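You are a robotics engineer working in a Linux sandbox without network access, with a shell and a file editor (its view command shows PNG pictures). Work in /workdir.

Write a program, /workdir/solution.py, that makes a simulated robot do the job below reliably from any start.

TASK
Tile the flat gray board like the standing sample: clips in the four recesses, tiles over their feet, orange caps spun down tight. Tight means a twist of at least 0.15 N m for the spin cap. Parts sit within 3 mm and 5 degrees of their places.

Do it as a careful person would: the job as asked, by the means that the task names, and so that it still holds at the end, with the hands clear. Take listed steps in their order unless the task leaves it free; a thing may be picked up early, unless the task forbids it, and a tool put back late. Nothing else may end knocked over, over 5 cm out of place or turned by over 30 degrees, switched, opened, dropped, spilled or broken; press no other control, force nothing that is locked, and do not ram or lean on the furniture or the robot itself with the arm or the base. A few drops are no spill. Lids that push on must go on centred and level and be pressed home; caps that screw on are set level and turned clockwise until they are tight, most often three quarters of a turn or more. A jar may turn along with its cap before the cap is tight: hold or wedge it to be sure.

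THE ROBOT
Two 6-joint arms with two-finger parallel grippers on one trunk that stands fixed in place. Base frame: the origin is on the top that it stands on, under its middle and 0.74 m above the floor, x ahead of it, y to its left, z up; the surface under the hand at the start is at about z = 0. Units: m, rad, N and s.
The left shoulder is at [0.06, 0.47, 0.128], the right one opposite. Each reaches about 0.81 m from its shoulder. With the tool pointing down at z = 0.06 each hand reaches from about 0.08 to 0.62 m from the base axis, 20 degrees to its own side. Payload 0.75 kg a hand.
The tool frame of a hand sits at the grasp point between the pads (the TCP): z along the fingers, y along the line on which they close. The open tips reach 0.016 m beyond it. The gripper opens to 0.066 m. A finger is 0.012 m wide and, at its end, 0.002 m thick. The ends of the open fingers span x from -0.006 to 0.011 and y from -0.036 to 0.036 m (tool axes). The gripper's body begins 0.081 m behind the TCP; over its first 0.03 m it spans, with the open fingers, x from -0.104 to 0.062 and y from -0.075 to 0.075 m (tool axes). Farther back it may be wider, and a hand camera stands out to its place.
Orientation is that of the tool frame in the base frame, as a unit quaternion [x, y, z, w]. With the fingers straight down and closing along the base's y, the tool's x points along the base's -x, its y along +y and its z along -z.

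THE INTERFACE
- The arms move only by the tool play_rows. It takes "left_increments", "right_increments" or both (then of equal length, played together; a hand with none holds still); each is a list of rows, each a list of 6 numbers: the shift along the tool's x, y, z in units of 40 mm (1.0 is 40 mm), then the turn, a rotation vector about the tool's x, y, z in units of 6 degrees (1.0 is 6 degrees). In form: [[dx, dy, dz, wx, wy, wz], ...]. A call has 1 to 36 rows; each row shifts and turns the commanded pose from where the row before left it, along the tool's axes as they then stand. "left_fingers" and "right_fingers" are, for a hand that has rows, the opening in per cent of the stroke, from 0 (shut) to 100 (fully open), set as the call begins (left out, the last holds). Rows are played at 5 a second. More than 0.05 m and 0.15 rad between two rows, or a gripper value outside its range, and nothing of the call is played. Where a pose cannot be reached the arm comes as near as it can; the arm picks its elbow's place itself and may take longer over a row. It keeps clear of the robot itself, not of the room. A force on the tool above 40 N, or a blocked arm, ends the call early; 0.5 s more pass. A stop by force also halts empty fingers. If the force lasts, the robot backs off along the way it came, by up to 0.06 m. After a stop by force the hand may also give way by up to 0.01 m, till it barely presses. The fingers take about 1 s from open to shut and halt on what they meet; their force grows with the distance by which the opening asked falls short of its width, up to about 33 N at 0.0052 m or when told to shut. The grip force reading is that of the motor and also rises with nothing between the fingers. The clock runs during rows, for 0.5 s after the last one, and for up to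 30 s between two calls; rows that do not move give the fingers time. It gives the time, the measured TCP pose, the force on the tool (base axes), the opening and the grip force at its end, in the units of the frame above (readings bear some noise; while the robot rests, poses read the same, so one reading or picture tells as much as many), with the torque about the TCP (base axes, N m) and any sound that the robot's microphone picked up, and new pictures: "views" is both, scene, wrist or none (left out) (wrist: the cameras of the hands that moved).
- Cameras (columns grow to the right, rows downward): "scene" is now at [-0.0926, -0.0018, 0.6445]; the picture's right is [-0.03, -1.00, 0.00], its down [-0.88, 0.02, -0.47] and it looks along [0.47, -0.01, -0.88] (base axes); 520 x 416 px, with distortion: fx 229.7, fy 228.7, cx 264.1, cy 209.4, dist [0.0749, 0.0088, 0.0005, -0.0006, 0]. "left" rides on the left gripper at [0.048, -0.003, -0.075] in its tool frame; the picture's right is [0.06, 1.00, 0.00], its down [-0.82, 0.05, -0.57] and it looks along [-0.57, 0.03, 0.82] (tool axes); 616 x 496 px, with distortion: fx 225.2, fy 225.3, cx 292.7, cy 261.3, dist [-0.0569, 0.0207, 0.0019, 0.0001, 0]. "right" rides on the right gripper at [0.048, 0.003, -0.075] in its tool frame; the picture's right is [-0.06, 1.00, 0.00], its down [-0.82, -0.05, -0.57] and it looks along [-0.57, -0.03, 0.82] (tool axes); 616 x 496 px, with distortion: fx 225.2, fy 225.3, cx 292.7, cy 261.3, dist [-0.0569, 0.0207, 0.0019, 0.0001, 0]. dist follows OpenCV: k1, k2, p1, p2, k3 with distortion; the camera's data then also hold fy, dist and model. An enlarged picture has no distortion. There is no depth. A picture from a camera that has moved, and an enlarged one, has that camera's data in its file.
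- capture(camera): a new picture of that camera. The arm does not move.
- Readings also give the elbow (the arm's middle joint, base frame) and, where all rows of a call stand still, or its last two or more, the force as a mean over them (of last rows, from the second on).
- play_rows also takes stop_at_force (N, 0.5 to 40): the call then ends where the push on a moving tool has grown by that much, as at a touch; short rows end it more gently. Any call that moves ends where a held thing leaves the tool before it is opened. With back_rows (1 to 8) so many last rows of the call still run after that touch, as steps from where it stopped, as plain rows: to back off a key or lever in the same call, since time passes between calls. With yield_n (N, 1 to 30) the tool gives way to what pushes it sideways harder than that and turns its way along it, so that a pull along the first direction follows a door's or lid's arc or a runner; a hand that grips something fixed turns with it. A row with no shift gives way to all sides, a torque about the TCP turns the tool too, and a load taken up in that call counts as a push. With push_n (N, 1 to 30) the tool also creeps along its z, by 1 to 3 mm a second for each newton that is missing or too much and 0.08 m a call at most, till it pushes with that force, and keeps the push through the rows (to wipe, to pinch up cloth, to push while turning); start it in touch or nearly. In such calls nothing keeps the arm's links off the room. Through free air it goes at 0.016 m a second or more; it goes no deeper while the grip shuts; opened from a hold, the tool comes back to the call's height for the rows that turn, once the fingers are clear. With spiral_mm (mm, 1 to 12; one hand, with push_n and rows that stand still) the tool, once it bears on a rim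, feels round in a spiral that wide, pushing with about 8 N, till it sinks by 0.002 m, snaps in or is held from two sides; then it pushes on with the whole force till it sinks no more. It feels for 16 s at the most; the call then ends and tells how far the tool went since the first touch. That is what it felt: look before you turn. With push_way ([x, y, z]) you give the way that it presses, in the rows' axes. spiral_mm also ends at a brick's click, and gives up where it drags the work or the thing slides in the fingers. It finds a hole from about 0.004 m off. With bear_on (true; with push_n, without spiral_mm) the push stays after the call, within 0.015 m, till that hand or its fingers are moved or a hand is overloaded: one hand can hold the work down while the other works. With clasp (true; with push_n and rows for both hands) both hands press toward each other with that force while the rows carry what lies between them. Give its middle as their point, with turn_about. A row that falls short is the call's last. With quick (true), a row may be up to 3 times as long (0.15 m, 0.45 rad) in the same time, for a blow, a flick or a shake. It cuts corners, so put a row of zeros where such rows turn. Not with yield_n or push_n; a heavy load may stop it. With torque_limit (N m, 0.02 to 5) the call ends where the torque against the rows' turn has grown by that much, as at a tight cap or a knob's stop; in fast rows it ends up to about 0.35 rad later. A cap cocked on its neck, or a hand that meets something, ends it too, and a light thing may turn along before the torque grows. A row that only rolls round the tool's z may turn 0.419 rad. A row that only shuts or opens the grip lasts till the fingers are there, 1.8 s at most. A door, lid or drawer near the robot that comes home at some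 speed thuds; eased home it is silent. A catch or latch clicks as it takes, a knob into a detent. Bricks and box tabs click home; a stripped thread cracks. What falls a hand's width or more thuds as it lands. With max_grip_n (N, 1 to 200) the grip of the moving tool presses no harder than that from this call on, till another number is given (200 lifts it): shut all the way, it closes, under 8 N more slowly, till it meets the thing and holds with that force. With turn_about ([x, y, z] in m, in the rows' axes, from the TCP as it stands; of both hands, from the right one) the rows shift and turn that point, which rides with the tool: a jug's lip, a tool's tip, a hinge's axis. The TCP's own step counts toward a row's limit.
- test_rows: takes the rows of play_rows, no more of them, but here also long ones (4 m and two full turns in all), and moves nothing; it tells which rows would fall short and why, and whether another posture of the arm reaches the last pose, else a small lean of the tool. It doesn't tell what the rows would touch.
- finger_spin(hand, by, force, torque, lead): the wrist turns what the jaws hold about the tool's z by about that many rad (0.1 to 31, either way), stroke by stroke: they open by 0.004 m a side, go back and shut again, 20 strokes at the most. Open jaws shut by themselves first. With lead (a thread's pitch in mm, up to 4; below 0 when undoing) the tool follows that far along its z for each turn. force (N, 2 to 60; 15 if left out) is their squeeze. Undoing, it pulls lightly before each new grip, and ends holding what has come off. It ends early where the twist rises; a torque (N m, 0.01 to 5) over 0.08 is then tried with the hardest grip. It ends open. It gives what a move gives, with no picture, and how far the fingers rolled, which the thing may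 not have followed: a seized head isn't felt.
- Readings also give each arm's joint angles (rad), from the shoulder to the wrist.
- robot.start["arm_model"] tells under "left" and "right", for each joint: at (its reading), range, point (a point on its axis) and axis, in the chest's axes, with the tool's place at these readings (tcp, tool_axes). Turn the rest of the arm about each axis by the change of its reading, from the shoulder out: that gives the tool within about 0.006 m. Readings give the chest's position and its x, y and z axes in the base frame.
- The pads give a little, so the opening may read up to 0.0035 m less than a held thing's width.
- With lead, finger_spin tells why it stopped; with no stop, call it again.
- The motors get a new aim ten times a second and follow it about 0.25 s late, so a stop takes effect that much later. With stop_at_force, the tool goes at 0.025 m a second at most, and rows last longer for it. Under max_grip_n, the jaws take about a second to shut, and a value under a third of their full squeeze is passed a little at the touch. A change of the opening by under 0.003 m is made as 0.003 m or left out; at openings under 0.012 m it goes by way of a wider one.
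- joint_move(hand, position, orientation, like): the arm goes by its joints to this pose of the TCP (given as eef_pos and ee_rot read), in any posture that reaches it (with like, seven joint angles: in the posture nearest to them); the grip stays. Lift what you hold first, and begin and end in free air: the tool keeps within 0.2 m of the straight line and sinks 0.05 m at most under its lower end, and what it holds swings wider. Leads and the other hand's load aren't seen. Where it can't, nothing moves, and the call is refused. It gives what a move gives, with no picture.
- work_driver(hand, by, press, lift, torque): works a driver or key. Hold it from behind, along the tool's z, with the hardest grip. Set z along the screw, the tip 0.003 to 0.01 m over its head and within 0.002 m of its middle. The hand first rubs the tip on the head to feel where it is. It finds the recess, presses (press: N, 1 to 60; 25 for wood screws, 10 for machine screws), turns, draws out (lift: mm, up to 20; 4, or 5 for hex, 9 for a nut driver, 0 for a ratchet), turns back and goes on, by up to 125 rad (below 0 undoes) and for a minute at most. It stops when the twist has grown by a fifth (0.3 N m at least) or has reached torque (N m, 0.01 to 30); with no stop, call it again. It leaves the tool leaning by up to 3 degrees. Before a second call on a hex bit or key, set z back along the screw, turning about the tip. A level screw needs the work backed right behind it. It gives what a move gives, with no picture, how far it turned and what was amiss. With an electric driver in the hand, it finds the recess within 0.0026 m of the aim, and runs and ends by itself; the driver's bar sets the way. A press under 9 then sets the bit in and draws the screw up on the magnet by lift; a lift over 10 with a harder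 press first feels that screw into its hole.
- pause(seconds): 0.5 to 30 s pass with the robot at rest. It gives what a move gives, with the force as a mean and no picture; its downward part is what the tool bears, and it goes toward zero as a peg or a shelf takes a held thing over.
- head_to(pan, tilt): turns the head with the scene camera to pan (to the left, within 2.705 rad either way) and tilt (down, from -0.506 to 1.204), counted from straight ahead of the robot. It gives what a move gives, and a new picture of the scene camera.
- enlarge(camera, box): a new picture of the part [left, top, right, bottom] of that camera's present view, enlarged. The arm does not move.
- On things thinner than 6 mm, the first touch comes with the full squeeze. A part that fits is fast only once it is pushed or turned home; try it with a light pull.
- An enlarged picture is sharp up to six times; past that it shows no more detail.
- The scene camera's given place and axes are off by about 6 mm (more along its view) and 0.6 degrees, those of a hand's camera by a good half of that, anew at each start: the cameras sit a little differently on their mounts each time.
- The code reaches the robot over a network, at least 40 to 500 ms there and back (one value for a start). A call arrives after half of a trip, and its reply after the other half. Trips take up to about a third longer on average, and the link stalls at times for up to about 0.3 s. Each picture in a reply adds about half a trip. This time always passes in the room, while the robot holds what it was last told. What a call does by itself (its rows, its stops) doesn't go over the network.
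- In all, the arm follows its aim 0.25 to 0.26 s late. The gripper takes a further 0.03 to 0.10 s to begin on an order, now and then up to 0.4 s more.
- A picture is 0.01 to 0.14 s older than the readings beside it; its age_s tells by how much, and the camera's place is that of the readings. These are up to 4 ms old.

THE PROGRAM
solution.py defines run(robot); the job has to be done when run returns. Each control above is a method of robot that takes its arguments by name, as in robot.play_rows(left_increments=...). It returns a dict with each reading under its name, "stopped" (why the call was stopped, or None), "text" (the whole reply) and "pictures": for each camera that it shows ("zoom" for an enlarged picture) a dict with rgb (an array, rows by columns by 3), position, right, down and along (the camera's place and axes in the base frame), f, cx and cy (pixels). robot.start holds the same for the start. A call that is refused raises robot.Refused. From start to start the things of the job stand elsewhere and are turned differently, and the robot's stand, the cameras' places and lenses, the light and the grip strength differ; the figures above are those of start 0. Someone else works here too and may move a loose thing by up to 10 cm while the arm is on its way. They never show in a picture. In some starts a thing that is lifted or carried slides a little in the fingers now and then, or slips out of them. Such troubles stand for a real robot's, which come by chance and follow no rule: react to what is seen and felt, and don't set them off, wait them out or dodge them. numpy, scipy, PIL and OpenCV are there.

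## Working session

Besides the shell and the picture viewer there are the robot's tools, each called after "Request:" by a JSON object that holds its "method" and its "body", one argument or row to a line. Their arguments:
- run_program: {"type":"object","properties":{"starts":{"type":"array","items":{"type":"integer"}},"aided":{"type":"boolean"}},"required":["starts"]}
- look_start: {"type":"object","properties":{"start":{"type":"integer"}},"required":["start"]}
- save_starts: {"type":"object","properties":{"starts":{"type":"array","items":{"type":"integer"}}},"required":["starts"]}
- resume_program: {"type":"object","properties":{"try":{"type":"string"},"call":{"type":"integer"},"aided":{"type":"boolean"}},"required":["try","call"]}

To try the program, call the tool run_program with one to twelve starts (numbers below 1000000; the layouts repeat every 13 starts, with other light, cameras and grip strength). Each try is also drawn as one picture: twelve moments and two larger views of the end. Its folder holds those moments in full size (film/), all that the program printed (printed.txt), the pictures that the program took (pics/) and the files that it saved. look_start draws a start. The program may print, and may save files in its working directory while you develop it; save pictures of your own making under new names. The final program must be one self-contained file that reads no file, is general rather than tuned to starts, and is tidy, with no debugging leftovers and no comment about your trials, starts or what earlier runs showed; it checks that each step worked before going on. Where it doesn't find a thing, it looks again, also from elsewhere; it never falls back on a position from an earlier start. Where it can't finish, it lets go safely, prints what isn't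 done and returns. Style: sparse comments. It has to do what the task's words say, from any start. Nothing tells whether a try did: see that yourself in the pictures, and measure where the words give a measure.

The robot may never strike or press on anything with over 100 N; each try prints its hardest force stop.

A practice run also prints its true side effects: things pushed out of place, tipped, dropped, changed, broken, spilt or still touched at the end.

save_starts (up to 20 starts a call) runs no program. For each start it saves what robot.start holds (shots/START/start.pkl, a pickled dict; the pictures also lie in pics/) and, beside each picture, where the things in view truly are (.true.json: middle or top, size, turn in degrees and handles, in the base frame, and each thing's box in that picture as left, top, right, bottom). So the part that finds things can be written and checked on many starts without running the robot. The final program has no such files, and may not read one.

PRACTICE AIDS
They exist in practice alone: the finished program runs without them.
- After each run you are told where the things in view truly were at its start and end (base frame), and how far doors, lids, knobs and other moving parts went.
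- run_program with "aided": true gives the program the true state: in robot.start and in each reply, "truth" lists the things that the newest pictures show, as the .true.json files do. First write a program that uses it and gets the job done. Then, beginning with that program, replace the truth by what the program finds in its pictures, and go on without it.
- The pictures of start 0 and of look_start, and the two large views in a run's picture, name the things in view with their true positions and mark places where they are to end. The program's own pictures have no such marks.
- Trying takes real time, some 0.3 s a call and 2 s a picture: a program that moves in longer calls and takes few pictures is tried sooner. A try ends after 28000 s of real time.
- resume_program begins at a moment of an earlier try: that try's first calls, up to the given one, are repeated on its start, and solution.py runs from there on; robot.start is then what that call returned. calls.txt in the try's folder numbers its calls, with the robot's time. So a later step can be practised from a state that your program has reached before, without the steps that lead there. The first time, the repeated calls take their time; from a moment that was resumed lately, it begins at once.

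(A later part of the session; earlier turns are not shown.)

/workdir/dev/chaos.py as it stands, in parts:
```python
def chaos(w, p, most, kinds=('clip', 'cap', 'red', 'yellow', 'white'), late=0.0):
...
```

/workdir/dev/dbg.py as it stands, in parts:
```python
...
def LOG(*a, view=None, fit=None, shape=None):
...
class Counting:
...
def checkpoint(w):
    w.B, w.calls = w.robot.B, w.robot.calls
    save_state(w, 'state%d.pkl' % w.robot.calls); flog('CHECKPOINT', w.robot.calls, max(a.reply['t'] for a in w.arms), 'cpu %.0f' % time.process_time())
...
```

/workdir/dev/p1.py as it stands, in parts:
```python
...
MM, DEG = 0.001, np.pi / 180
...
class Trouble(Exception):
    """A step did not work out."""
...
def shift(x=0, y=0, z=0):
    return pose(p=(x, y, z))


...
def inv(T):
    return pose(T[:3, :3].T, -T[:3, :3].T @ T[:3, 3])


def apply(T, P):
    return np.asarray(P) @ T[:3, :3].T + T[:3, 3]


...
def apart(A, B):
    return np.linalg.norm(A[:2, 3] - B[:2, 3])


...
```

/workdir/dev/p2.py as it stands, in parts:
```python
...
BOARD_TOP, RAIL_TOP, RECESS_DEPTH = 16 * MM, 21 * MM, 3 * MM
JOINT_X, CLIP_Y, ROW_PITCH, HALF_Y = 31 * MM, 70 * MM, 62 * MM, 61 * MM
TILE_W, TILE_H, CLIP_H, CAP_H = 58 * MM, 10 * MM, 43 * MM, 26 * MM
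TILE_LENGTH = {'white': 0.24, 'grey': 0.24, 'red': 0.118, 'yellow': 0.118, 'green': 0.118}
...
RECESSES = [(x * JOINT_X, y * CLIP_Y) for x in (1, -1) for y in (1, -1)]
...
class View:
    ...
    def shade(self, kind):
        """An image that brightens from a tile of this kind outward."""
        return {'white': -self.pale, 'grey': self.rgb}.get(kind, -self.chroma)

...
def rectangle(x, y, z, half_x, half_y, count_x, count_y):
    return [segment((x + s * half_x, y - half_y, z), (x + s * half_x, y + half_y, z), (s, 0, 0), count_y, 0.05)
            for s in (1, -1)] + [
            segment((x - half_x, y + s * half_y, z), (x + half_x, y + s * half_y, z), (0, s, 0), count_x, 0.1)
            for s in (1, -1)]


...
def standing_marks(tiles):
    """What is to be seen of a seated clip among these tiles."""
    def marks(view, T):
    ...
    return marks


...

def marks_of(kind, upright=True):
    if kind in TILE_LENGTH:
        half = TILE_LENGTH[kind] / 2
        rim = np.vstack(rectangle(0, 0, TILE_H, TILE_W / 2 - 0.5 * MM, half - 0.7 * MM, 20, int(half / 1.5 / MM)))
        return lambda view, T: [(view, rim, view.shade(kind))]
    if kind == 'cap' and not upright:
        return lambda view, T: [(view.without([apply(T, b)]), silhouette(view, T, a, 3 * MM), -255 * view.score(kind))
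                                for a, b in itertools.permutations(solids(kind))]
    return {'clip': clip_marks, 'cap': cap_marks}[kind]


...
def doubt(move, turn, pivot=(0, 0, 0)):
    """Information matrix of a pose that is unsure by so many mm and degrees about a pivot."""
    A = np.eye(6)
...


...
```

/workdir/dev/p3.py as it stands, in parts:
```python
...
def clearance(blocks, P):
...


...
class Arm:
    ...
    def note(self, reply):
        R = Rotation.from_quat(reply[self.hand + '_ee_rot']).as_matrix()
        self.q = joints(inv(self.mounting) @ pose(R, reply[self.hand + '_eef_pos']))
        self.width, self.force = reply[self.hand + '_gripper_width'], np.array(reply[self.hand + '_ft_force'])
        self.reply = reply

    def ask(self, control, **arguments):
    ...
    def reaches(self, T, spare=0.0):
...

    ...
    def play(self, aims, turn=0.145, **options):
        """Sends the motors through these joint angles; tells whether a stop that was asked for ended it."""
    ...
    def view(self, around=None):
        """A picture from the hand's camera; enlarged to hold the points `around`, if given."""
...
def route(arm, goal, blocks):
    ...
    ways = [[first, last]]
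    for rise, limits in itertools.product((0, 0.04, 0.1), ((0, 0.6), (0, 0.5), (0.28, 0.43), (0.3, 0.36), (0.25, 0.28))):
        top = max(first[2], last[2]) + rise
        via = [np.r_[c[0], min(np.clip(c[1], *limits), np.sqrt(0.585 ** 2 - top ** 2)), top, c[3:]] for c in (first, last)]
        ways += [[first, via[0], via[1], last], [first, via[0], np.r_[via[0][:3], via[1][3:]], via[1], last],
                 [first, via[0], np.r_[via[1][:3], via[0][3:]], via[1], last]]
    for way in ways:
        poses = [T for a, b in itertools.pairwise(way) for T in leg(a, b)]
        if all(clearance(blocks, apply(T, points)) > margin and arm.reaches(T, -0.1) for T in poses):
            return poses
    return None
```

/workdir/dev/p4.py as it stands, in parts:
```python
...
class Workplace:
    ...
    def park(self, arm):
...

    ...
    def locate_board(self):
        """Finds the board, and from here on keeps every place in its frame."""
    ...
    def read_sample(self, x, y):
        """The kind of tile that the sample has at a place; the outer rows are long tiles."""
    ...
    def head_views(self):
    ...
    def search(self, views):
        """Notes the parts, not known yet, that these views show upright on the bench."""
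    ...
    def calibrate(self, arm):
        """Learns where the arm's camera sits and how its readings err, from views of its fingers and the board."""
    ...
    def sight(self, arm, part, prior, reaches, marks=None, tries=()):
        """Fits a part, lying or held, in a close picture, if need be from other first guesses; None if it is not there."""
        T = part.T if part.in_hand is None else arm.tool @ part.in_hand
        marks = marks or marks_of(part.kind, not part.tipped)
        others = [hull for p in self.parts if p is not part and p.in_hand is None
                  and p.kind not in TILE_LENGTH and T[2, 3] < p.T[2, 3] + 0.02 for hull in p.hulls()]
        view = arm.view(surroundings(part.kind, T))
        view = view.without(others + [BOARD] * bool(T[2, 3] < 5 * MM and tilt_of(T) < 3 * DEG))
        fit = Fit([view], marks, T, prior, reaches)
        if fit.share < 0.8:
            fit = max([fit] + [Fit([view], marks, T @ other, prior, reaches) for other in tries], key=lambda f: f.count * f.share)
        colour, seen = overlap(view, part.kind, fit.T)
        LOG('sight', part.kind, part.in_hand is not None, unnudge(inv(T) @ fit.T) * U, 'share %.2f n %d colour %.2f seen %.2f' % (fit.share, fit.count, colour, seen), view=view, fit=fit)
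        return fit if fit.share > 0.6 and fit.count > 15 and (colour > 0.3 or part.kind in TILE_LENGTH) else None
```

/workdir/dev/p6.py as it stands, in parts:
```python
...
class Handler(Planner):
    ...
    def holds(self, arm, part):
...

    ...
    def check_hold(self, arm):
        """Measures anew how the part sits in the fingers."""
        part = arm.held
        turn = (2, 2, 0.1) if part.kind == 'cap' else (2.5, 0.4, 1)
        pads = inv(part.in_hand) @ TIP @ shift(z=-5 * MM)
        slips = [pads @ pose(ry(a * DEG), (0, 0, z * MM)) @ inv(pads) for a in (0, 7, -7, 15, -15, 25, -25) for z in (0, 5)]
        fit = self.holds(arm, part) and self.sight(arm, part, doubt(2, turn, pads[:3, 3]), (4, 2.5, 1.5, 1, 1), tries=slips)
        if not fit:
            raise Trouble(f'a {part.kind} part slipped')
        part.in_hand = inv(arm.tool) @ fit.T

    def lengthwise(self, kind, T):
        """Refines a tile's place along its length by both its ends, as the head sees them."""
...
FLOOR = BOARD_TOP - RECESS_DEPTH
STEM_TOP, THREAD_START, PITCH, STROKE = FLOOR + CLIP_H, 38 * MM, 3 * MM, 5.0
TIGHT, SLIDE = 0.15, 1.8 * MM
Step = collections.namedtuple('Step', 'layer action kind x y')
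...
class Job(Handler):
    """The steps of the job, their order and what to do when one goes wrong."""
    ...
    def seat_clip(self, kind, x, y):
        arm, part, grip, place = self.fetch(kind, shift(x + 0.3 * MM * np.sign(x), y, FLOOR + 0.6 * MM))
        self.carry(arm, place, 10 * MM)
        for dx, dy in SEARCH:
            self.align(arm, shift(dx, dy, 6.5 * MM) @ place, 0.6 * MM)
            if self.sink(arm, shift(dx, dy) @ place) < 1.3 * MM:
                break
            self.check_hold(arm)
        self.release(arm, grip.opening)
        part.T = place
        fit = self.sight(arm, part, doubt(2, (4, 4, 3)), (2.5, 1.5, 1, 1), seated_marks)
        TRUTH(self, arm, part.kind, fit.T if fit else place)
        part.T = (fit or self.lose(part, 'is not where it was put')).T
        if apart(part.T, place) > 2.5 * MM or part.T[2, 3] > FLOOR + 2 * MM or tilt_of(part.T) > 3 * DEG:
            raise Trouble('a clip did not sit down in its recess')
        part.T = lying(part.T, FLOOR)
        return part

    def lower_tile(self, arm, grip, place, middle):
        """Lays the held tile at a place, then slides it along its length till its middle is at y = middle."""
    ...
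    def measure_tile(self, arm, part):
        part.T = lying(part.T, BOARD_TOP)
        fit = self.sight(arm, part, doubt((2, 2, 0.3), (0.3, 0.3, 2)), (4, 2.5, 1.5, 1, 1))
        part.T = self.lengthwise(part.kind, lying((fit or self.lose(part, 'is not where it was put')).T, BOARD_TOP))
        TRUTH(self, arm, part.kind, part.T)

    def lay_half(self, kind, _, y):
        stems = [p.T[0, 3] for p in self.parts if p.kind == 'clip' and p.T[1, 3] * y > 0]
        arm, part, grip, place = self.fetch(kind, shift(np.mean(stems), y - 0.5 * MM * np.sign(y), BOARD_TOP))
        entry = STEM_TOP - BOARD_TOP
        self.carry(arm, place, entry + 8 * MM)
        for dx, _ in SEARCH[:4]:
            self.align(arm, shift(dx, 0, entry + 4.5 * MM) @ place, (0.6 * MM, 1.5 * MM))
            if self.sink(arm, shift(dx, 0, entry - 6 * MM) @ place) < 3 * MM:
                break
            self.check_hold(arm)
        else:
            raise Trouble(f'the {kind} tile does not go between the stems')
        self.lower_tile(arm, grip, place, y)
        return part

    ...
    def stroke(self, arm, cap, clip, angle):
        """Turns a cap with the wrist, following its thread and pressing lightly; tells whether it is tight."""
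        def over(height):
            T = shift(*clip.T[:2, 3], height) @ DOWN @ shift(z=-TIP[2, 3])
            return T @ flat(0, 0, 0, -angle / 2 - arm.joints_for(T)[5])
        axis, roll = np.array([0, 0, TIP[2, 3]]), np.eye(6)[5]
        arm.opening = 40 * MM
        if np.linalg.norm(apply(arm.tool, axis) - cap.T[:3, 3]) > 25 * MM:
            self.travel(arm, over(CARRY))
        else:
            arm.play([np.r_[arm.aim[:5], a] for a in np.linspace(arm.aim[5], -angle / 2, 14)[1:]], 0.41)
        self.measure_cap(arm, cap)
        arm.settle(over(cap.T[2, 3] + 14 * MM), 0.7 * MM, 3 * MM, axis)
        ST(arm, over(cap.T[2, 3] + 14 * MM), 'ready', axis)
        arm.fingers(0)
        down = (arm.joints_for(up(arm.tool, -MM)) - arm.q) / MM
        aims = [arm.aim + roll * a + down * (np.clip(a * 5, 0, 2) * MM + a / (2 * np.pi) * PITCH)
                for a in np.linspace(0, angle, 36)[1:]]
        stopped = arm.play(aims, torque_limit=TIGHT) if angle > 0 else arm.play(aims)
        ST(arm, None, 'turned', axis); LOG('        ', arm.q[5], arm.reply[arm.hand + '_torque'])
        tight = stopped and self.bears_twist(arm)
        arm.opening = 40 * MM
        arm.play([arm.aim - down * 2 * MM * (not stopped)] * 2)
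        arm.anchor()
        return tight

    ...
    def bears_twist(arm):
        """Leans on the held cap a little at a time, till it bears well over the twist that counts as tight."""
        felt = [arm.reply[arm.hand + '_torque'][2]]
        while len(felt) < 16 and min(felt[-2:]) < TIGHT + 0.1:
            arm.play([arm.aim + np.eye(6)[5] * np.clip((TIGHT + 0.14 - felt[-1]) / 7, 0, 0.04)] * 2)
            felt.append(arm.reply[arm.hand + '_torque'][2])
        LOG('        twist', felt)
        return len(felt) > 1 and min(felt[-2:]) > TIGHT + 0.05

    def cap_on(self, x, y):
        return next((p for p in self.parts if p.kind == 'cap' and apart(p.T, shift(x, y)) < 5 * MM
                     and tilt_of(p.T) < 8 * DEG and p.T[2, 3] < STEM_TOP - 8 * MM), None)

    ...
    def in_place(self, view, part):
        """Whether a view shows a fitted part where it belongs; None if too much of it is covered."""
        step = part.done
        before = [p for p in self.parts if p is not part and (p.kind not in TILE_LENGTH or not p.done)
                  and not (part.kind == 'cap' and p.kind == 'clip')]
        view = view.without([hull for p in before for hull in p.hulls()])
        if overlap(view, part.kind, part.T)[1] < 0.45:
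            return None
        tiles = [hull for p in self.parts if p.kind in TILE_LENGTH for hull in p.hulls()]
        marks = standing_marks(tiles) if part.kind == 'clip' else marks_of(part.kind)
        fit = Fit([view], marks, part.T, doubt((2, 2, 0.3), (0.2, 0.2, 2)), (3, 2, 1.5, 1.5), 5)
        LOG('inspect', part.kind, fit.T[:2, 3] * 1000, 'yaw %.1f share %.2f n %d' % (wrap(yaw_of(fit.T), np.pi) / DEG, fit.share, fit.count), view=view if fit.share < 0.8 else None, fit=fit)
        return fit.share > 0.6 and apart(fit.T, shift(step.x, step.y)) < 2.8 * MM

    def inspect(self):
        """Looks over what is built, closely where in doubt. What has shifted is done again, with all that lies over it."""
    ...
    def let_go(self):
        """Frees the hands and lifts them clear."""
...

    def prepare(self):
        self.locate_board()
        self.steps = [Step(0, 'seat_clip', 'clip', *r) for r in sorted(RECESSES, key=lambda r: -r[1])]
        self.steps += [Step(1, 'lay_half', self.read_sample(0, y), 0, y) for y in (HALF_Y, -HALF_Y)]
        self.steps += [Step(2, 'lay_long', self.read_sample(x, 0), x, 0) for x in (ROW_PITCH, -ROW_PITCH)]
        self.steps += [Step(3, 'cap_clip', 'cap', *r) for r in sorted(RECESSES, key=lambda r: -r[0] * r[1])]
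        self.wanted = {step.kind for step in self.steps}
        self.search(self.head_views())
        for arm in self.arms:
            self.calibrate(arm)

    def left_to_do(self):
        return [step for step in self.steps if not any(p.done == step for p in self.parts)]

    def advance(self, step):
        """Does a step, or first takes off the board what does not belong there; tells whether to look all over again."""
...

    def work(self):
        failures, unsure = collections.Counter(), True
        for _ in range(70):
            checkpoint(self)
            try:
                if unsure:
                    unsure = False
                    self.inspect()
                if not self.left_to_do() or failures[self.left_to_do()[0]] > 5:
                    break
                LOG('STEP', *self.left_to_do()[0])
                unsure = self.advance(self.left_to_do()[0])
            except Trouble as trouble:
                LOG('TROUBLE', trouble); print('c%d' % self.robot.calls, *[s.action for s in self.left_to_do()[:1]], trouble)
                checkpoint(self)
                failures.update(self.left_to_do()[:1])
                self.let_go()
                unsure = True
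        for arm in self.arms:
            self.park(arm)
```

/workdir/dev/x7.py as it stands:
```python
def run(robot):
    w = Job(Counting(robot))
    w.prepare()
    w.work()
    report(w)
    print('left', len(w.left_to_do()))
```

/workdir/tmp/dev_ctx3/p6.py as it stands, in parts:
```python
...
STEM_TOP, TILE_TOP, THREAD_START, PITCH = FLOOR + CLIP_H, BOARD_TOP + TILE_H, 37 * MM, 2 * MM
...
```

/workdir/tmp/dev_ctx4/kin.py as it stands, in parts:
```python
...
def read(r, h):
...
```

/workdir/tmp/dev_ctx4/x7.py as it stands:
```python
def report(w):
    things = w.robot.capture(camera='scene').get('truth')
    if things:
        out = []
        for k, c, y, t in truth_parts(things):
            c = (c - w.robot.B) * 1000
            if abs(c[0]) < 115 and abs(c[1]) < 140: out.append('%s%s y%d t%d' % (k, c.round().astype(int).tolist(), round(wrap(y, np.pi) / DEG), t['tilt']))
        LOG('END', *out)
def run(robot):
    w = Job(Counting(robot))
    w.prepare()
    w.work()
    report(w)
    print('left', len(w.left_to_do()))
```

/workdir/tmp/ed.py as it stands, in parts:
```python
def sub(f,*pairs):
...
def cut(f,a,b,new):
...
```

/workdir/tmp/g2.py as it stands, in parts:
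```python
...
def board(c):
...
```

```bash
cd /workdir && cp -r dev tmp/dev_ctx5 && cat tmp/ed.py && cat > tmp/e5.py <<'EOF'
from ed import *
sub('p2', '''def marks_of(kind, upright=True):
    if kind in TILE_LENGTH:
        half = TILE_LENGTH[kind] / 2
        rim = np.vstack(rectangle(0, 0, TILE_H, TILE_W / 2 - 0.5 * MM, half - 0.7 * MM, 20, int(half / 1.5 / MM)))
        return lambda view, T: [(view, rim, view.shade(kind))]
''', '''def tile_marks(kind, crowded):
    """A tile's top edges; close to other things, only edges that lead away from its own colour count."""
    half = TILE_LENGTH[kind] / 2
    rim = np.vstack(rectangle(0, 0, TILE_H, TILE_W / 2 - 0.5 * MM, half - 0.7 * MM, 20, int(half / 1.5 / MM)))
    return lambda view, T: [(view, rim, view.shade(kind) if crowded else view.rgb)]


def marks_of(kind, upright=True):
    if kind in TILE_LENGTH:
        return tile_marks(kind, not upright)
''')
sub('p3', '''        if all(clearance(blocks, apply(T, points)) > margin and arm.reaches(T, -0.1) for T in poses):''',
'''        if all(clearance(blocks, apply(T, points)) > margin and (arm.reaches(T, -0.1) or apart(T, goal) < 0.02)
               for T in poses):''')
sub('p3', '''        self.width, self.force = reply[self.hand + '_gripper_width'], np.array(reply[self.hand + '_ft_force'])
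''', '''        self.width, self.force = reply[self.hand + '_gripper_width'], np.array(reply[self.hand + '_ft_force'])
        self.twist = reply[self.hand + '_torque'][2]
''')
sub('p4', '''        return fit if fit.share > 0.6 and fit.count > 15 and (colour > 0.3 or part.kind in TILE_LENGTH) else None''',
'''        least = 0.45 if part.tipped or part.in_hand is not None else 0.6
        return fit if fit.share > least and fit.count > 15 and (colour > 0.2 or part.kind in TILE_LENGTH) else None''')
sub('p6', '''        fit = self.holds(arm, part) and self.sight(arm, part, doubt(2, turn, pads[:3, 3]), (4, 2.5, 1.5, 1, 1), tries=slips)
        if not fit:
            raise Trouble(f'a {part.kind} part slipped')
        part.in_hand = inv(arm.tool) @ fit.T
''', '''        fit = self.holds(arm, part) and self.sight(arm, part, doubt(2, turn, pads[:3, 3]), (4, 2.5, 1.5, 1, 1), tries=slips)
        if fit:
            part.in_hand = inv(arm.tool) @ fit.T
        elif not (part.tipped and self.holds(arm, part)):
            raise Trouble(f'a {part.kind} part slipped')
''')
sub('p6', '''part.T[2, 3] > FLOOR + 2 * MM or tilt_of''', '''part.T[2, 3] > FLOOR + 2.4 * MM or tilt_of''')
sub('p6', '''        fit = self.sight(arm, part, doubt((2, 2, 0.3), (0.3, 0.3, 2)), (4, 2.5, 1.5, 1, 1))
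''', '''        marks = tile_marks(part.kind, crowded=abs(part.T[0, 3]) > JOINT_X)
        fit = self.sight(arm, part, doubt((2, 2, 0.3), (0.3, 0.3, 2)), (4, 2.5, 1.5, 1, 1), marks)
''')
sub('p6', '''        marks = standing_marks(tiles) if part.kind == 'clip' else marks_of(part.kind)
''', '''        marks = {'clip': standing_marks(tiles), 'cap': cap_marks}.get(part.kind) or tile_marks(part.kind, crowded=True)
''')
sub('p6', '''TIGHT, SLIDE = 0.15, 1.8 * MM''', '''TIGHT, FIRM, SLIDE = 0.15, 0.29, 1.8 * MM  # FIRM leaves room for friction and noise in the twist as it is read''')
sub('p6', '''        """Turns a cap with the wrist, following its thread and pressing lightly; tells whether it is tight."""''',
'''        """Turns a cap with the wrist along its thread, pressing only while it is high; tells whether it is tight."""''')
sub('p6', '''        aims = [arm.aim + roll * a + down * (np.clip(a * 5, 0, 2) * MM + a / (2 * np.pi) * PITCH)
                for a in np.linspace(0, angle, 36)[1:]]
''', '''        gap = max(cap.T[2, 3] - TILE_TOP - MM, 0)
        press = 2 * MM * (gap > 3.5 * MM)
        aims = [arm.aim + roll * a + down * (np.clip(a * 2.5, 0, 1) * press + min(a / (2 * np.pi) * PITCH, gap))
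                for a in np.linspace(0, angle, 36)[1:]]
''')
sub('p6', '''        arm.play([arm.aim - down * 2 * MM * (not stopped)] * 2)''', '''        arm.play([arm.aim - down * press * (not stopped)] * 2)''')
cut('p6', '''        felt = [arm.reply[arm.hand + '_torque'][2]]
''', '''    def cap_on(self''', '''        felt = [0.0, arm.twist]
        while len(felt) < 16 and min(felt[-2:]) < FIRM:
            arm.play([arm.aim + np.eye(6)[5] * np.clip((FIRM + 0.04 - arm.twist) / 5, 0, 0.05)] * 2)
            felt.append(arm.twist)
        LOG('        twist', felt)
        return max(map(min, itertools.pairwise(felt))) > FIRM - 0.03

''')
cut('p6', '''    def prepare(self):''', '''    def left_to_do(self):''', '''    def prepare(self):
        """Finds the board, reads the sample and gets to know the arms, unless that is done."""
        if not self.steps:
            self.locate_board()
            self.steps = [Step(0, 'seat_clip', 'clip', *r) for r in sorted(RECESSES, key=lambda r: -r[1])]
            self.steps += [Step(1, 'lay_half', self.read_sample(0, y), 0, y) for y in (HALF_Y, -HALF_Y)]
            self.steps += [Step(2, 'lay_long', self.read_sample(x, 0), x, 0) for x in (ROW_PITCH, -ROW_PITCH)]
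            self.steps += [Step(3, 'cap_clip', 'cap', *r) for r in sorted(RECESSES, key=lambda r: -r[0] * r[1])]
            self.wanted = {step.kind for step in self.steps}
            self.search(self.head_views())
        for arm in self.arms:
            if len(arm.sightings) < 4:
                self.calibrate(arm)

''')
s = open('/workdir/dev/p6.py').read()
s = s[:s.index('    def work(self):')] + '''    def work(self):
        """Goes through the steps; gives the trouble that made it stop short, if any."""
        failures, unsure = collections.Counter(), True
        for _ in range(70):
            checkpoint(self)
            try:
                self.prepare()
                if unsure:
                    self.inspect()
                if not self.left_to_do():
                    return None
                LOG('STEP', *self.left_to_do()[0])
                unsure = self.advance(self.left_to_do()[0])
            except Trouble as trouble:
                LOG('TROUBLE', trouble); print('c%d' % self.robot.calls, *[s.action for s in self.left_to_do()[:1]], trouble)
                checkpoint(self)
                self.let_go()
                step, unsure = next(iter(self.left_to_do()), None), True
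                failures[step] += 1
                if failures[step] > 6:
                    return trouble
        return 'too many steps had to be done over'

    def finish(self, trouble):
        """Takes the hands away and tells what is not done."""
        for arm in self.arms:
            with contextlib.suppress(Trouble):
                self.park(arm)
        if trouble:
            print(f'Stopped, since {trouble}.')
        if not self.steps:
            print('Not done: the whole job.')
        for label, steps in (('Not done', self.left_to_do()), ('Seems out of place', self.faults)):
            for step in steps:
                print(f'{label}: the {step.kind} part at ({step.x / MM:.0f}, {step.y / MM:.0f}) mm from the middle of the board.')
'''
open('/workdir/dev/p6.py', 'w').write(s)
open('/workdir/dev/x7.py', 'w').write('''

def run(robot):
    w = Job(Counting(robot))
    w.finish(w.work())
    report(w)
''')
EOF
cd tmp && python3 e5.py; cd .. && cat dev/x9.py dev/chaos.py; grep -n "y - 0.5 \* MM" dev/p6.py
```

```text
def sub(f,*pairs):
    f='/workdir/dev/'+f
    p=open(f).read()
    for a,b in zip(pairs[::2],pairs[1::2]):
        assert p.count(a)==1,(f,a,p.count(a))
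        p=p.replace(a,b)
    open(f,'w').write(p)
def cut(f,a,b,new):
    f='/workdir/dev/'+f
    p=open(f).read()
    i=p.index(a);j=p.index(b,i) if b else len(p)
    open(f,'w').write(p[:i]+new+p[j:])
def run(robot):
    w = Job(Counting(robot))
    w.prepare()
    chaos(w, 0.5, 2, late=0.5)
    w.work()
    report(w)
    print('left', len(w.left_to_do()), w.faults)
def chaos(w, p, most, kinds=('clip', 'cap', 'red', 'yellow', 'white'), late=0.0):
    rng = np.random.default_rng(int(w.robot.start['pictures']['scene']['rgb'].sum()) % 100000 + w.robot.calls)
    count = collections.Counter()
    plain = Workplace.drive
    def drive(self, arm, goal):
        if arm.held and arm.held.kind in kinds and count[arm.held.kind] < most and rng.random() < p:
            count[arm.held.kind] += 1
            arm.anchor()
            poses = route(arm, goal, self.blocks())
            if poses:
                k = max(1, int(len(poses) * rng.uniform(late, 1.05)))
                arm.follow(poses[:k])
                keep = arm.opening = min(arm.width + 8 * MM, OPEN)
                arm.follow((poses[k:k + 3] + poses[-1:] * 3)[:3])
                arm.fingers(0)
                LOG('CHAOS', arm.held.kind, arm.tool[:3, 3] * 1000); print('chaos', arm.held.kind)
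                raise Trouble('dropped on purpose')
        plain(self, arm, goal)
    Workplace.drive = drive
243:        arm, part, grip, place = self.fetch(kind, shift(np.mean(stems), y - 0.5 * MM * np.sign(y), BOARD_TOP))Traceback (most recent call last):
  File "/workdir/tmp/e5.py", line 2, in <module>
    sub('p2', '''def marks_of(kind, upright=True):
    ~~~^^^^^^^^^^^^^^^^^^^^^^^^^^^^^^^^^^^^^^^^^^^
        if kind in TILE_LENGTH:
        ^^^^^^^^^^^^^^^^^^^^^^^
    ...<12 lines>...
            return tile_marks(kind, not upright)
            ^^^^^^^^^^^^^^^^^^^^^^^^^^^^^^^^^^^^
    ''')
    ^^^^
  File "/workdir/tmp/ed.py", line 3, in sub
    p=open(f).read()
      ~~~~^^^
FileNotFoundError: [Errno 2] No such file or directory: '/workdir/dev/p2'
```

```bash
cd /workdir && sed -i "s/sub('p\([0-9]\)'/sub('p\1.py'/; s/cut('p\([0-9]\)'/cut('p\1.py'/" tmp/e5.py && cat >> tmp/e5.py <<'EOF'
sub('p6.py', "shift(np.mean(stems), y - 0.5 * MM * np.sign(y), BOARD_TOP))", "shift(np.mean(stems), y, BOARD_TOP))",
    "        self.lower_tile(arm, grip, place, y)\n", "        self.lower_tile(arm, grip, place, y + 0.4 * MM * np.sign(y))\n")
open('/workdir/dev/x9.py', 'w').write('''

def run(robot):
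    w = Job(Counting(robot))
    w.prepare()
    chaos(w, 0.5, 2, late=0.5)
    w.finish(w.work())
    report(w)
''')
EOF
cd tmp && python3 e5.py; cd .. && ./build.sh dev/dbg.py dev/x7.py && python3 tmp/names.py
```

```text
undefined set()
self attrs undefined set()
unused ['st', 'truth_of', 'resume', 'run', 'seat_clip', 'lay_half', 'lay_long', 'cap_clip', 'MOVES']
```

Request:
{"method": "run_program", "body": {
  "starts": [104,106,107,110,111,113,114,115,116,108],
  "aided": true
}}

```text
start 104: the program ran to its end; ended at 1227 s after 712 calls; force stops 0; side effects: none; picture: runs/031_start104/film.png
truly, at the start (base frame, m): red half tile middle [0.305, -0.379, 0.005], turned 169.0 degrees; yellow half tile middle [0.165, -0.045, 0.005], turned -63.0 degrees; white long tile middle [0.081, 0.187, 0.005], turned 62.0 degrees; white long tile middle [0.49, 0.388, 0.005], turned 90.0 degrees; leveling clip middle [0.465, -0.206, 0.022], turned -134.0 degrees; leveling clip middle [0.479, -0.043, 0.022], turned 137.0 degrees; leveling clip middle [0.486, -0.263, 0.022], turned 108.0 degrees; leveling clip middle [0.416, -0.099, 0.022], turned -52.0 degrees; spin cap middle [0.363, -0.253, 0.013], turned 38.0 degrees; spin cap middle [0.479, 0.1, 0.013], turned -147.0 degrees; spin cap middle [0.493, -0.143, 0.013], turned 138.0 degrees; spin cap middle [0.51, -0.335, 0.013], turned -76.0 degrees; green half tile middle [0.255, -0.215, 0.005], turned 0.0 degrees; grey long tile middle [0.325, 0.41, 0.005], turned -90.0 degrees
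truly, at the end (base frame, m): red half tile middle [0.32, 0.161, 0.021], turned 91.0 degrees; yellow half tile middle [0.32, 0.039, 0.021], turned -90.0 degrees; white long tile middle [0.384, 0.1, 0.021], turned 90.0 degrees; white long tile middle [0.259, 0.1, 0.021], turned 89.0 degrees; leveling clip middle [0.351, 0.03, 0.035], turned -93.0 degrees; leveling clip middle [0.351, 0.169, 0.035], turned 88.0 degrees; leveling clip middle [0.289, 0.03, 0.035], turned 87.0 degrees; leveling clip middle [0.29, 0.17, 0.035], turned 87.0 degrees; spin cap middle [0.351, 0.03, 0.039], turned -151.0 degrees; spin cap middle [0.351, 0.169, 0.039], turned -46.0 degrees; spin cap middle [0.289, 0.03, 0.039], turned -144.0 degrees; spin cap middle [0.29, 0.17, 0.039], turned -29.0 degrees; grey long tile middle [0.325, 0.41, 0.005], turned -90.0 degrees; green half tile middle [0.255, -0.215, 0.005], turned 0.0 degrees

start 106: the program ran to its end; ended at 1365 s after 697 calls; force stops 0; side effects: none; picture: runs/031_start106/film.png
truly, at the start (base frame, m): red half tile middle [0.195, -0.383, 0.005], turned 105.0 degrees; yellow half tile middle [0.247, -0.134, 0.005], turned 1.0 degrees; white long tile middle [0.079, 0.264, 0.005], turned -5.0 degrees; white long tile middle [0.485, 0.396, 0.005], turned -84.0 degrees; leveling clip middle [0.183, 0.132, 0.022], turned -47.0 degrees; leveling clip middle [0.351, -0.07, 0.022], turned 120.0 degrees; leveling clip middle [0.352, -0.124, 0.022], turned 101.0 degrees; leveling clip middle [0.641, -0.268, 0.022], turned -7.0 degrees; spin cap middle [0.453, 0.045, 0.013], turned 152.0 degrees; spin cap middle [0.111, -0.111, 0.013], turned 0.0 degrees; spin cap middle [0.593, -0.133, 0.013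], turned 104.0 degrees; spin cap middle [0.476, -0.276, 0.013], turned -14.0 degrees; green half tile middle [0.255, -0.215, 0.005], turned 0.0 degrees; grey long tile middle [0.325, 0.41, 0.005], turned -90.0 degrees
truly, at the end (base frame, m): red half tile middle [0.32, 0.161, 0.021], turned 90.0 degrees; yellow half tile middle [0.32, 0.039, 0.021], turned 89.0 degrees; white long tile middle [0.259, 0.1, 0.021], turned -90.0 degrees; white long tile middle [0.382, 0.1, 0.021], turned -90.0 degrees; leveling clip middle [0.351, 0.17, 0.035], turned -93.0 degrees; leveling clip middle [0.289, 0.17, 0.035], turned 86.0 degrees; leveling clip middle [0.35, 0.03, 0.035], turned 87.0 degrees; leveling clip middle [0.289, 0.03, 0.035], turned 87.0 degrees; spin cap middle [0.35, 0.03, 0.039], turned -35.0 degrees; spin cap middle [0.351, 0.17, 0.039], turned 17.0 degrees; spin cap middle [0.289, 0.17, 0.039], turned 113.0 degrees; spin cap middle [0.289, 0.03, 0.039], turned -28.0 degrees; grey long tile middle [0.325, 0.41, 0.005], turned -90.0 degrees; green half tile middle [0.255, -0.215, 0.005], turned 0.0 degrees
c157 lay_half a red part is no longer in its place

start 107: the program ran to its end; ended at 1340 s after 815 calls; force stops 0; side effects: none; picture: runs/031_start107/film.png
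truly, at the start (base frame, m): red half tile middle [0.458, -0.479, 0.005], turned 93.0 degrees; yellow half tile middle [0.299, -0.293, 0.005], turned -18.0 degrees; white long tile middle [0.168, 0.152, 0.005], turned 91.0 degrees; white long tile middle [0.494, 0.208, 0.005], turned -114.0 degrees; leveling clip middle [0.179, -0.266, 0.022], turned 40.0 degrees; leveling clip middle [0.074, -0.293, 0.022], turned -167.0 degrees; leveling clip middle [0.329, -0.489, 0.022], turned -118.0 degrees; leveling clip middle [0.426, -0.57, 0.022], turned -86.0 degrees; spin cap middle [0.476, 0.005, 0.013], turned -16.0 degrees; spin cap middle [0.468, -0.29, 0.013], turned -28.0 degrees; spin cap middle [0.467, -0.172, 0.013], turned -179.0 degrees; spin cap middle [0.298, -0.62, 0.013], turned -140.0 degrees; green half tile middle [0.255, -0.415, 0.005], turned 0.0 degrees; grey long tile middle [0.325, 0.21, 0.005], turned -90.0 degrees
truly, at the end (base frame, m): red half tile middle [0.32, -0.039, 0.021], turned 90.0 degrees; yellow half tile middle [0.32, -0.161, 0.021], turned 89.0 degrees; white long tile middle [0.381, -0.1, 0.021], turned 90.0 degrees; white long tile middle [0.256, -0.1, 0.021], turned -88.0 degrees; leveling clip middle [0.35, -0.03, 0.035], turned 87.0 degrees; leveling clip middle [0.289, -0.17, 0.035], turned -93.0 degrees; leveling clip middle [0.289, -0.031, 0.035], turned -92.0 degrees; leveling clip middle [0.351, -0.17, 0.035], turned 88.0 degrees; spin cap middle [0.289, -0.031, 0.039], turned -73.0 degrees; spin cap middle [0.289, -0.17, 0.039], turned 58.0 degrees; spin cap middle [0.351, -0.17, 0.039], turned 41.0 degrees; spin cap middle [0.35, -0.03, 0.039], turned -65.0 degrees; green half tile middle [0.255, -0.415, 0.005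], turned 0.0 degrees; grey long tile middle [0.325, 0.21, 0.005], turned -90.0 degrees
c47 seat_clip a clip part is no longer in its place
ease off

start 110: the program ran to its end; ended at 1211 s after 730 calls; force stops 0; side effects: none; picture: runs/031_start110/film.png
truly, at the start (base frame, m): red half tile middle [0.25, -0.489, 0.005], turned 64.0 degrees; yellow half tile middle [0.188, -0.184, 0.005], turned 127.0 degrees; white long tile middle [0.134, 0.216, 0.005], turned -82.0 degrees; white long tile middle [0.502, 0.281, 0.005], turned 135.0 degrees; leveling clip middle [0.456, -0.036, 0.022], turned -157.0 degrees; leveling clip middle [0.525, -0.497, 0.022], turned 124.0 degrees; leveling clip middle [0.321, -0.216, 0.022], turned -25.0 degrees; leveling clip middle [0.496, -0.365, 0.022], turned -87.0 degrees; spin cap middle [0.136, 0.04, 0.013], turned 72.0 degrees; spin cap middle [0.062, -0.304, 0.013], turned 63.0 degrees; spin cap middle [0.458, -0.102, 0.013], turned -56.0 degrees; spin cap middle [0.618, -0.271, 0.013], turned 148.0 degrees; green half tile middle [0.255, -0.315, 0.005], turned 0.0 degrees; grey long tile middle [0.325, 0.31, 0.005], turned -90.0 degrees
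truly, at the end (base frame, m): red half tile middle [0.32, 0.061, 0.021], turned -90.0 degrees; yellow half tile middle [0.32, -0.06, 0.021], turned 89.0 degrees; white long tile middle [0.381, 0.0, 0.021], turned -90.0 degrees; white long tile middle [0.257, 0.001, 0.021], turned 89.0 degrees; leveling clip middle [0.289, -0.071, 0.035], turned 89.0 degrees; leveling clip middle [0.351, 0.07, 0.035], turned 87.0 degrees; leveling clip middle [0.29, 0.07, 0.035], turned 87.0 degrees; leveling clip middle [0.35, -0.07, 0.035], turned -93.0 degrees; spin cap middle [0.351, 0.07, 0.039], turned 85.0 degrees; spin cap middle [0.29, 0.07, 0.039], turned -95.0 degrees; spin cap middle [0.289, -0.071, 0.039], turned 155.0 degrees; spin cap middle [0.35, -0.07, 0.039], turned 161.0 degrees; green half tile middle [0.255, -0.315, 0.005], turned 0.0 degrees; grey long tile middle [0.325, 0.31, 0.005], turned -90.0 degrees
c184 lay_half a red part is not where it was put
c260 lay_half a yellow part is no longer in its place

start 111: the program ran to its end; ended at 942 s after 647 calls; force stops 0; side effects: none; picture: runs/031_start111/film.png
truly, at the start (base frame, m): red half tile middle [0.28, -0.43, 0.005], turned -162.0 degrees; yellow half tile middle [0.271, -0.208, 0.005], turned 59.0 degrees; white long tile middle [0.049, 0.227, 0.005], turned -47.0 degrees; white long tile middle [0.506, 0.225, 0.005], turned 7.0 degrees; leveling clip middle [0.457, 0.031, 0.022], turned -59.0 degrees; leveling clip middle [0.493, -0.442, 0.022], turned 169.0 degrees; leveling clip middle [0.54, -0.353, 0.022], turned -164.0 degrees; leveling clip middle [0.465, -0.141, 0.022], turned 35.0 degrees; spin cap middle [0.456, 0.11, 0.013], turned -51.0 degrees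; spin cap middle [0.131, -0.059, 0.013], turned -137.0 degrees; spin cap middle [0.66, -0.375, 0.013], turned -176.0 degrees; spin cap middle [0.474, -0.268, 0.013], turned 95.0 degrees; green half tile middle [0.255, -0.315, 0.005], turned 0.0 degrees; grey long tile middle [0.325, 0.31, 0.005], turned -90.0 degrees
truly, at the end (base frame, m): red half tile middle [0.32, 0.061, 0.021], turned 89.0 degrees; yellow half tile middle [0.32, -0.061, 0.021], turned 88.0 degrees; white long tile middle [0.382, 0.0, 0.021], turned -91.0 degrees; white long tile middle [0.259, 0.0, 0.021], turned 90.0 degrees; leveling clip middle [0.35, 0.07, 0.035], turned -92.0 degrees; leveling clip middle [0.35, -0.07, 0.035], turned -93.0 degrees; leveling clip middle [0.289, 0.07, 0.035], turned -94.0 degrees; leveling clip middle [0.289, -0.069, 0.035], turned 89.0 degrees; spin cap middle [0.289, 0.07, 0.039], turned 42.0 degrees; spin cap middle [0.35, 0.07, 0.039], turned -138.0 degrees; spin cap middle [0.35, -0.07, 0.039], turned -156.0 degrees; spin cap middle [0.289, -0.069, 0.039], turned 116.0 degrees; green half tile middle [0.255, -0.315, 0.005], turned 0.0 degrees; grey long tile middle [0.325, 0.31, 0.005], turned -90.0 degrees

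start 113: the program ran to its end; ended at 1057 s after 654 calls; force stops 0; side effects: none; picture: runs/031_start113/film.png
truly, at the start (base frame, m): red half tile middle [0.285, -0.409, 0.005], turned 178.0 degrees; yellow half tile middle [0.195, -0.218, 0.005], turned -21.0 degrees; white long tile middle [0.129, 0.287, 0.005], turned 13.0 degrees; white long tile middle [0.443, 0.362, 0.005], turned -69.0 degrees; leveling clip middle [0.183, -0.085, 0.022], turned -45.0 degrees; leveling clip middle [0.427, -0.554, 0.022], turned 167.0 degrees; leveling clip middle [0.523, -0.419, 0.022], turned 124.0 degrees; leveling clip middle [0.451, -0.334, 0.022], turned -116.0 degrees; spin cap middle [0.454, 0.071, 0.013], turned -120.0 degrees; spin cap middle [0.356, -0.192, 0.013], turned 72.0 degrees; spin cap middle [0.451, -0.185, 0.013], turned 147.0 degrees; spin cap middle [0.453, -0.272, 0.013], turned 71.0 degrees; green half tile middle [0.255, -0.315, 0.005], turned 0.0 degrees; grey long tile middle [0.325, 0.31, 0.005], turned -90.0 degrees
truly, at the end (base frame, m): red half tile middle [0.32, 0.061, 0.021], turned 90.0 degrees; yellow half tile middle [0.32, -0.06, 0.021], turned 88.0 degrees; white long tile middle [0.257, 0.0, 0.021], turned 90.0 degrees; white long tile middle [0.383, 0.001, 0.021], turned -90.0 degrees; leveling clip middle [0.35, 0.071, 0.035], turned -91.0 degrees; leveling clip middle [0.289, 0.07, 0.035], turned -93.0 degrees; leveling clip middle [0.289, -0.07, 0.035], turned -93.0 degrees; leveling clip middle [0.351, -0.07, 0.035], turned -93.0 degrees; spin cap middle [0.35, 0.071, 0.039], turned -2.0 degrees; spin cap middle [0.289, 0.07, 0.039], turned -69.0 degrees; spin cap middle [0.351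, -0.07, 0.039], turned 158.0 degrees; spin cap middle [0.289, -0.07, 0.039], turned 82.0 degrees; grey long tile middle [0.325, 0.31, 0.005], turned -90.0 degrees; green half tile middle [0.255, -0.315, 0.005], turned 0.0 degrees
ease off

start 114: the program ran to its end; ended at 956 s after 651 calls; force stops 0; side effects: none; picture: runs/031_start114/film.png
truly, at the start (base frame, m): red half tile middle [0.254, -0.539, 0.005], turned 152.0 degrees; yellow half tile middle [0.156, -0.249, 0.005], turned -42.0 degrees; white long tile middle [0.151, 0.18, 0.005], turned -179.0 degrees; white long tile middle [0.511, 0.231, 0.005], turned -176.0 degrees; leveling clip middle [0.465, -0.056, 0.022], turned -141.0 degrees; leveling clip middle [0.52, -0.422, 0.022], turned -23.0 degrees; leveling clip middle [0.378, -0.509, 0.022], turned 113.0 degrees; leveling clip middle [0.372, -0.44, 0.022], turned 164.0 degrees; spin cap middle [0.443, -0.347, 0.013], turned 0.0 degrees; spin cap middle [0.513, -0.619, 0.013], turned 49.0 degrees; spin cap middle [0.416, -0.263, 0.013], turned -141.0 degrees; spin cap middle [0.522, -0.327, 0.013], turned 174.0 degrees; grey long tile middle [0.325, 0.21, 0.005], turned -90.0 degrees; green half tile middle [0.255, -0.415, 0.005], turned 0.0 degrees
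truly, at the end (base frame, m): red half tile middle [0.319, -0.04, 0.021], turned 88.0 degrees; yellow half tile middle [0.319, -0.161, 0.021], turned -90.0 degrees; white long tile middle [0.258, -0.1, 0.021], turned 90.0 degrees; white long tile middle [0.381, -0.1, 0.021], turned 90.0 degrees; leveling clip middle [0.289, -0.17, 0.035], turned -93.0 degrees; leveling clip middle [0.289, -0.031, 0.035], turned 88.0 degrees; leveling clip middle [0.35, -0.17, 0.035], turned -93.0 degrees; leveling clip middle [0.351, -0.03, 0.035], turned -91.0 degrees; spin cap middle [0.351, -0.03, 0.039], turned 25.0 degrees; spin cap middle [0.289, -0.17, 0.039], turned 91.0 degrees; spin cap middle [0.289, -0.031, 0.039], turned -180.0 degrees; spin cap middle [0.35, -0.17, 0.039], turned -139.0 degrees; green half tile middle [0.255, -0.415, 0.005], turned 0.0 degrees; grey long tile middle [0.325, 0.21, 0.005], turned -90.0 degrees

start 115: the program ran to its end; ended at 1156 s after 687 calls; force stops 0; side effects: none; picture: runs/031_start115/film.png
truly, at the start (base frame, m): red half tile middle [0.174, -0.62, 0.005], turned 171.0 degrees; yellow half tile middle [0.326, -0.278, 0.005], turned 3.0 degrees; white long tile middle [0.13, 0.2, 0.005], turned -32.0 degrees; white long tile middle [0.465, 0.224, 0.005], turned -106.0 degrees; leveling clip middle [0.54, -0.452, 0.022], turned -129.0 degrees; leveling clip middle [0.408, -0.593, 0.022], turned 37.0 degrees; leveling clip middle [0.078, -0.308, 0.022], turned 114.0 degrees; leveling clip middle [0.055, -0.244, 0.022], turned 77.0 degrees; spin cap middle [0.461, -0.208, 0.013], turned 175.0 degrees; spin cap middle [0.432, -0.508, 0.013], turned 49.0 degrees; spin cap middle [0.499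, -0.339, 0.013], turned 138.0 degrees; spin cap middle [0.361, -0.522, 0.013], turned 147.0 degrees; green half tile middle [0.255, -0.415, 0.005], turned 0.0 degrees; grey long tile middle [0.325, 0.21, 0.005], turned -90.0 degrees
truly, at the end (base frame, m): red half tile middle [0.32, -0.039, 0.021], turned 90.0 degrees; yellow half tile middle [0.32, -0.16, 0.021], turned 89.0 degrees; white long tile middle [0.259, -0.099, 0.021], turned -90.0 degrees; white long tile middle [0.381, -0.1, 0.021], turned -90.0 degrees; leveling clip middle [0.289, -0.03, 0.035], turned -93.0 degrees; leveling clip middle [0.35, -0.17, 0.035], turned 87.0 degrees; leveling clip middle [0.289, -0.17, 0.035], turned 88.0 degrees; leveling clip middle [0.35, -0.031, 0.035], turned 89.0 degrees; spin cap middle [0.289, -0.03, 0.039], turned 34.0 degrees; spin cap middle [0.35, -0.031, 0.039], turned 99.0 degrees; spin cap middle [0.35, -0.17, 0.039], turned -175.0 degrees; spin cap middle [0.289, -0.17, 0.039], turned -163.0 degrees; green half tile middle [0.255, -0.415, 0.005], turned 0.0 degrees; grey long tile middle [0.325, 0.21, 0.005], turned -90.0 degrees
c45 seat_clip a clip part is no longer in its place

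start 116: the program ran to its end; ended at 955 s after 621 calls; force stops 0; side effects: none; picture: runs/031_start116/film.png
truly, at the start (base frame, m): red half tile middle [0.274, -0.429, 0.005], turned -179.0 degrees; yellow half tile middle [0.234, -0.219, 0.005], turned -7.0 degrees; white long tile middle [0.086, 0.243, 0.005], turned 119.0 degrees; white long tile middle [0.534, 0.35, 0.005], turned 158.0 degrees; leveling clip middle [0.18, -0.068, 0.022], turned -139.0 degrees; leveling clip middle [0.397, -0.179, 0.022], turned 136.0 degrees; leveling clip middle [0.346, -0.243, 0.022], turned 3.0 degrees; leveling clip middle [0.561, -0.264, 0.022], turned 160.0 degrees; spin cap middle [0.401, -0.412, 0.013], turned 122.0 degrees; spin cap middle [0.46, -0.118, 0.013], turned -19.0 degrees; spin cap middle [0.474, -0.178, 0.013], turned 99.0 degrees; spin cap middle [0.556, -0.358, 0.013], turned -110.0 degrees; green half tile middle [0.255, -0.315, 0.005], turned 0.0 degrees; grey long tile middle [0.325, 0.31, 0.005], turned -90.0 degrees
truly, at the end (base frame, m): red half tile middle [0.32, 0.061, 0.021], turned 90.0 degrees; yellow half tile middle [0.32, -0.06, 0.021], turned 89.0 degrees; white long tile middle [0.258, 0.0, 0.021], turned 89.0 degrees; white long tile middle [0.381, -0.001, 0.021], turned 90.0 degrees; leveling clip middle [0.351, 0.07, 0.035], turned -93.0 degrees; leveling clip middle [0.289, -0.07, 0.035], turned -93.0 degrees; leveling clip middle [0.289, 0.07, 0.035], turned 86.0 degrees; leveling clip middle [0.35, -0.07, 0.035], turned -93.0 degrees; spin cap middle [0.289, -0.07, 0.039], turned 151.0 degrees; spin cap middle [0.289, 0.07, 0.039], turned 18.0 degrees; spin cap middle [0.351, 0.07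, 0.039], turned 109.0 degrees; spin cap middle [0.35, -0.07, 0.039], turned -125.0 degrees; grey long tile middle [0.325, 0.31, 0.005], turned -90.0 degrees; green half tile middle [0.255, -0.315, 0.005], turned 0.0 degrees

start 108: the program ran to its end; ended at 1226 s after 655 calls; force stops 0; side effects: none; picture: runs/031_start108/film.png
truly, at the start (base frame, m): red half tile middle [0.31, -0.385, 0.005], turned 55.0 degrees; yellow half tile middle [0.151, -0.086, 0.005], turned 20.0 degrees; white long tile middle [0.09, 0.239, 0.005], turned -39.0 degrees; white long tile middle [0.464, 0.471, 0.005], turned -93.0 degrees; leveling clip middle [0.37, -0.067, 0.022], turned -113.0 degrees; leveling clip middle [0.155, -0.186, 0.022], turned 56.0 degrees; leveling clip middle [0.276, -0.076, 0.022], turned -41.0 degrees; leveling clip middle [0.091, -0.325, 0.022], turned 124.0 degrees; spin cap middle [0.525, -0.337, 0.013], turned -38.0 degrees; spin cap middle [0.386, -0.267, 0.013], turned -156.0 degrees; spin cap middle [0.466, -0.02, 0.013], turned -52.0 degrees; spin cap middle [0.568, -0.176, 0.013], turned 45.0 degrees; green half tile middle [0.255, -0.215, 0.005], turned 0.0 degrees; grey long tile middle [0.325, 0.41, 0.005], turned -90.0 degrees
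truly, at the end (base frame, m): red half tile middle [0.32, 0.161, 0.021], turned 91.0 degrees; yellow half tile middle [0.32, 0.039, 0.021], turned 89.0 degrees; white long tile middle [0.383, 0.1, 0.021], turned -91.0 degrees; white long tile middle [0.258, 0.101, 0.021], turned 90.0 degrees; leveling clip middle [0.289, 0.17, 0.035], turned 86.0 degrees; leveling clip middle [0.351, 0.029, 0.035], turned 89.0 degrees; leveling clip middle [0.351, 0.17, 0.035], turned -92.0 degrees; leveling clip middle [0.289, 0.03, 0.035], turned -93.0 degrees; spin cap middle [0.351, 0.029, 0.039], turned -170.0 degrees; spin cap middle [0.289, 0.03, 0.039], turned -76.0 degrees; spin cap middle [0.351, 0.17, 0.039], turned 115.0 degrees; spin cap middle [0.289, 0.17, 0.039], turned 83.0 degrees; grey long tile middle [0.325, 0.41, 0.005], turned -90.0 degrees; green half tile middle [0.255, -0.215, 0.005], turned 0.0 degrees
```

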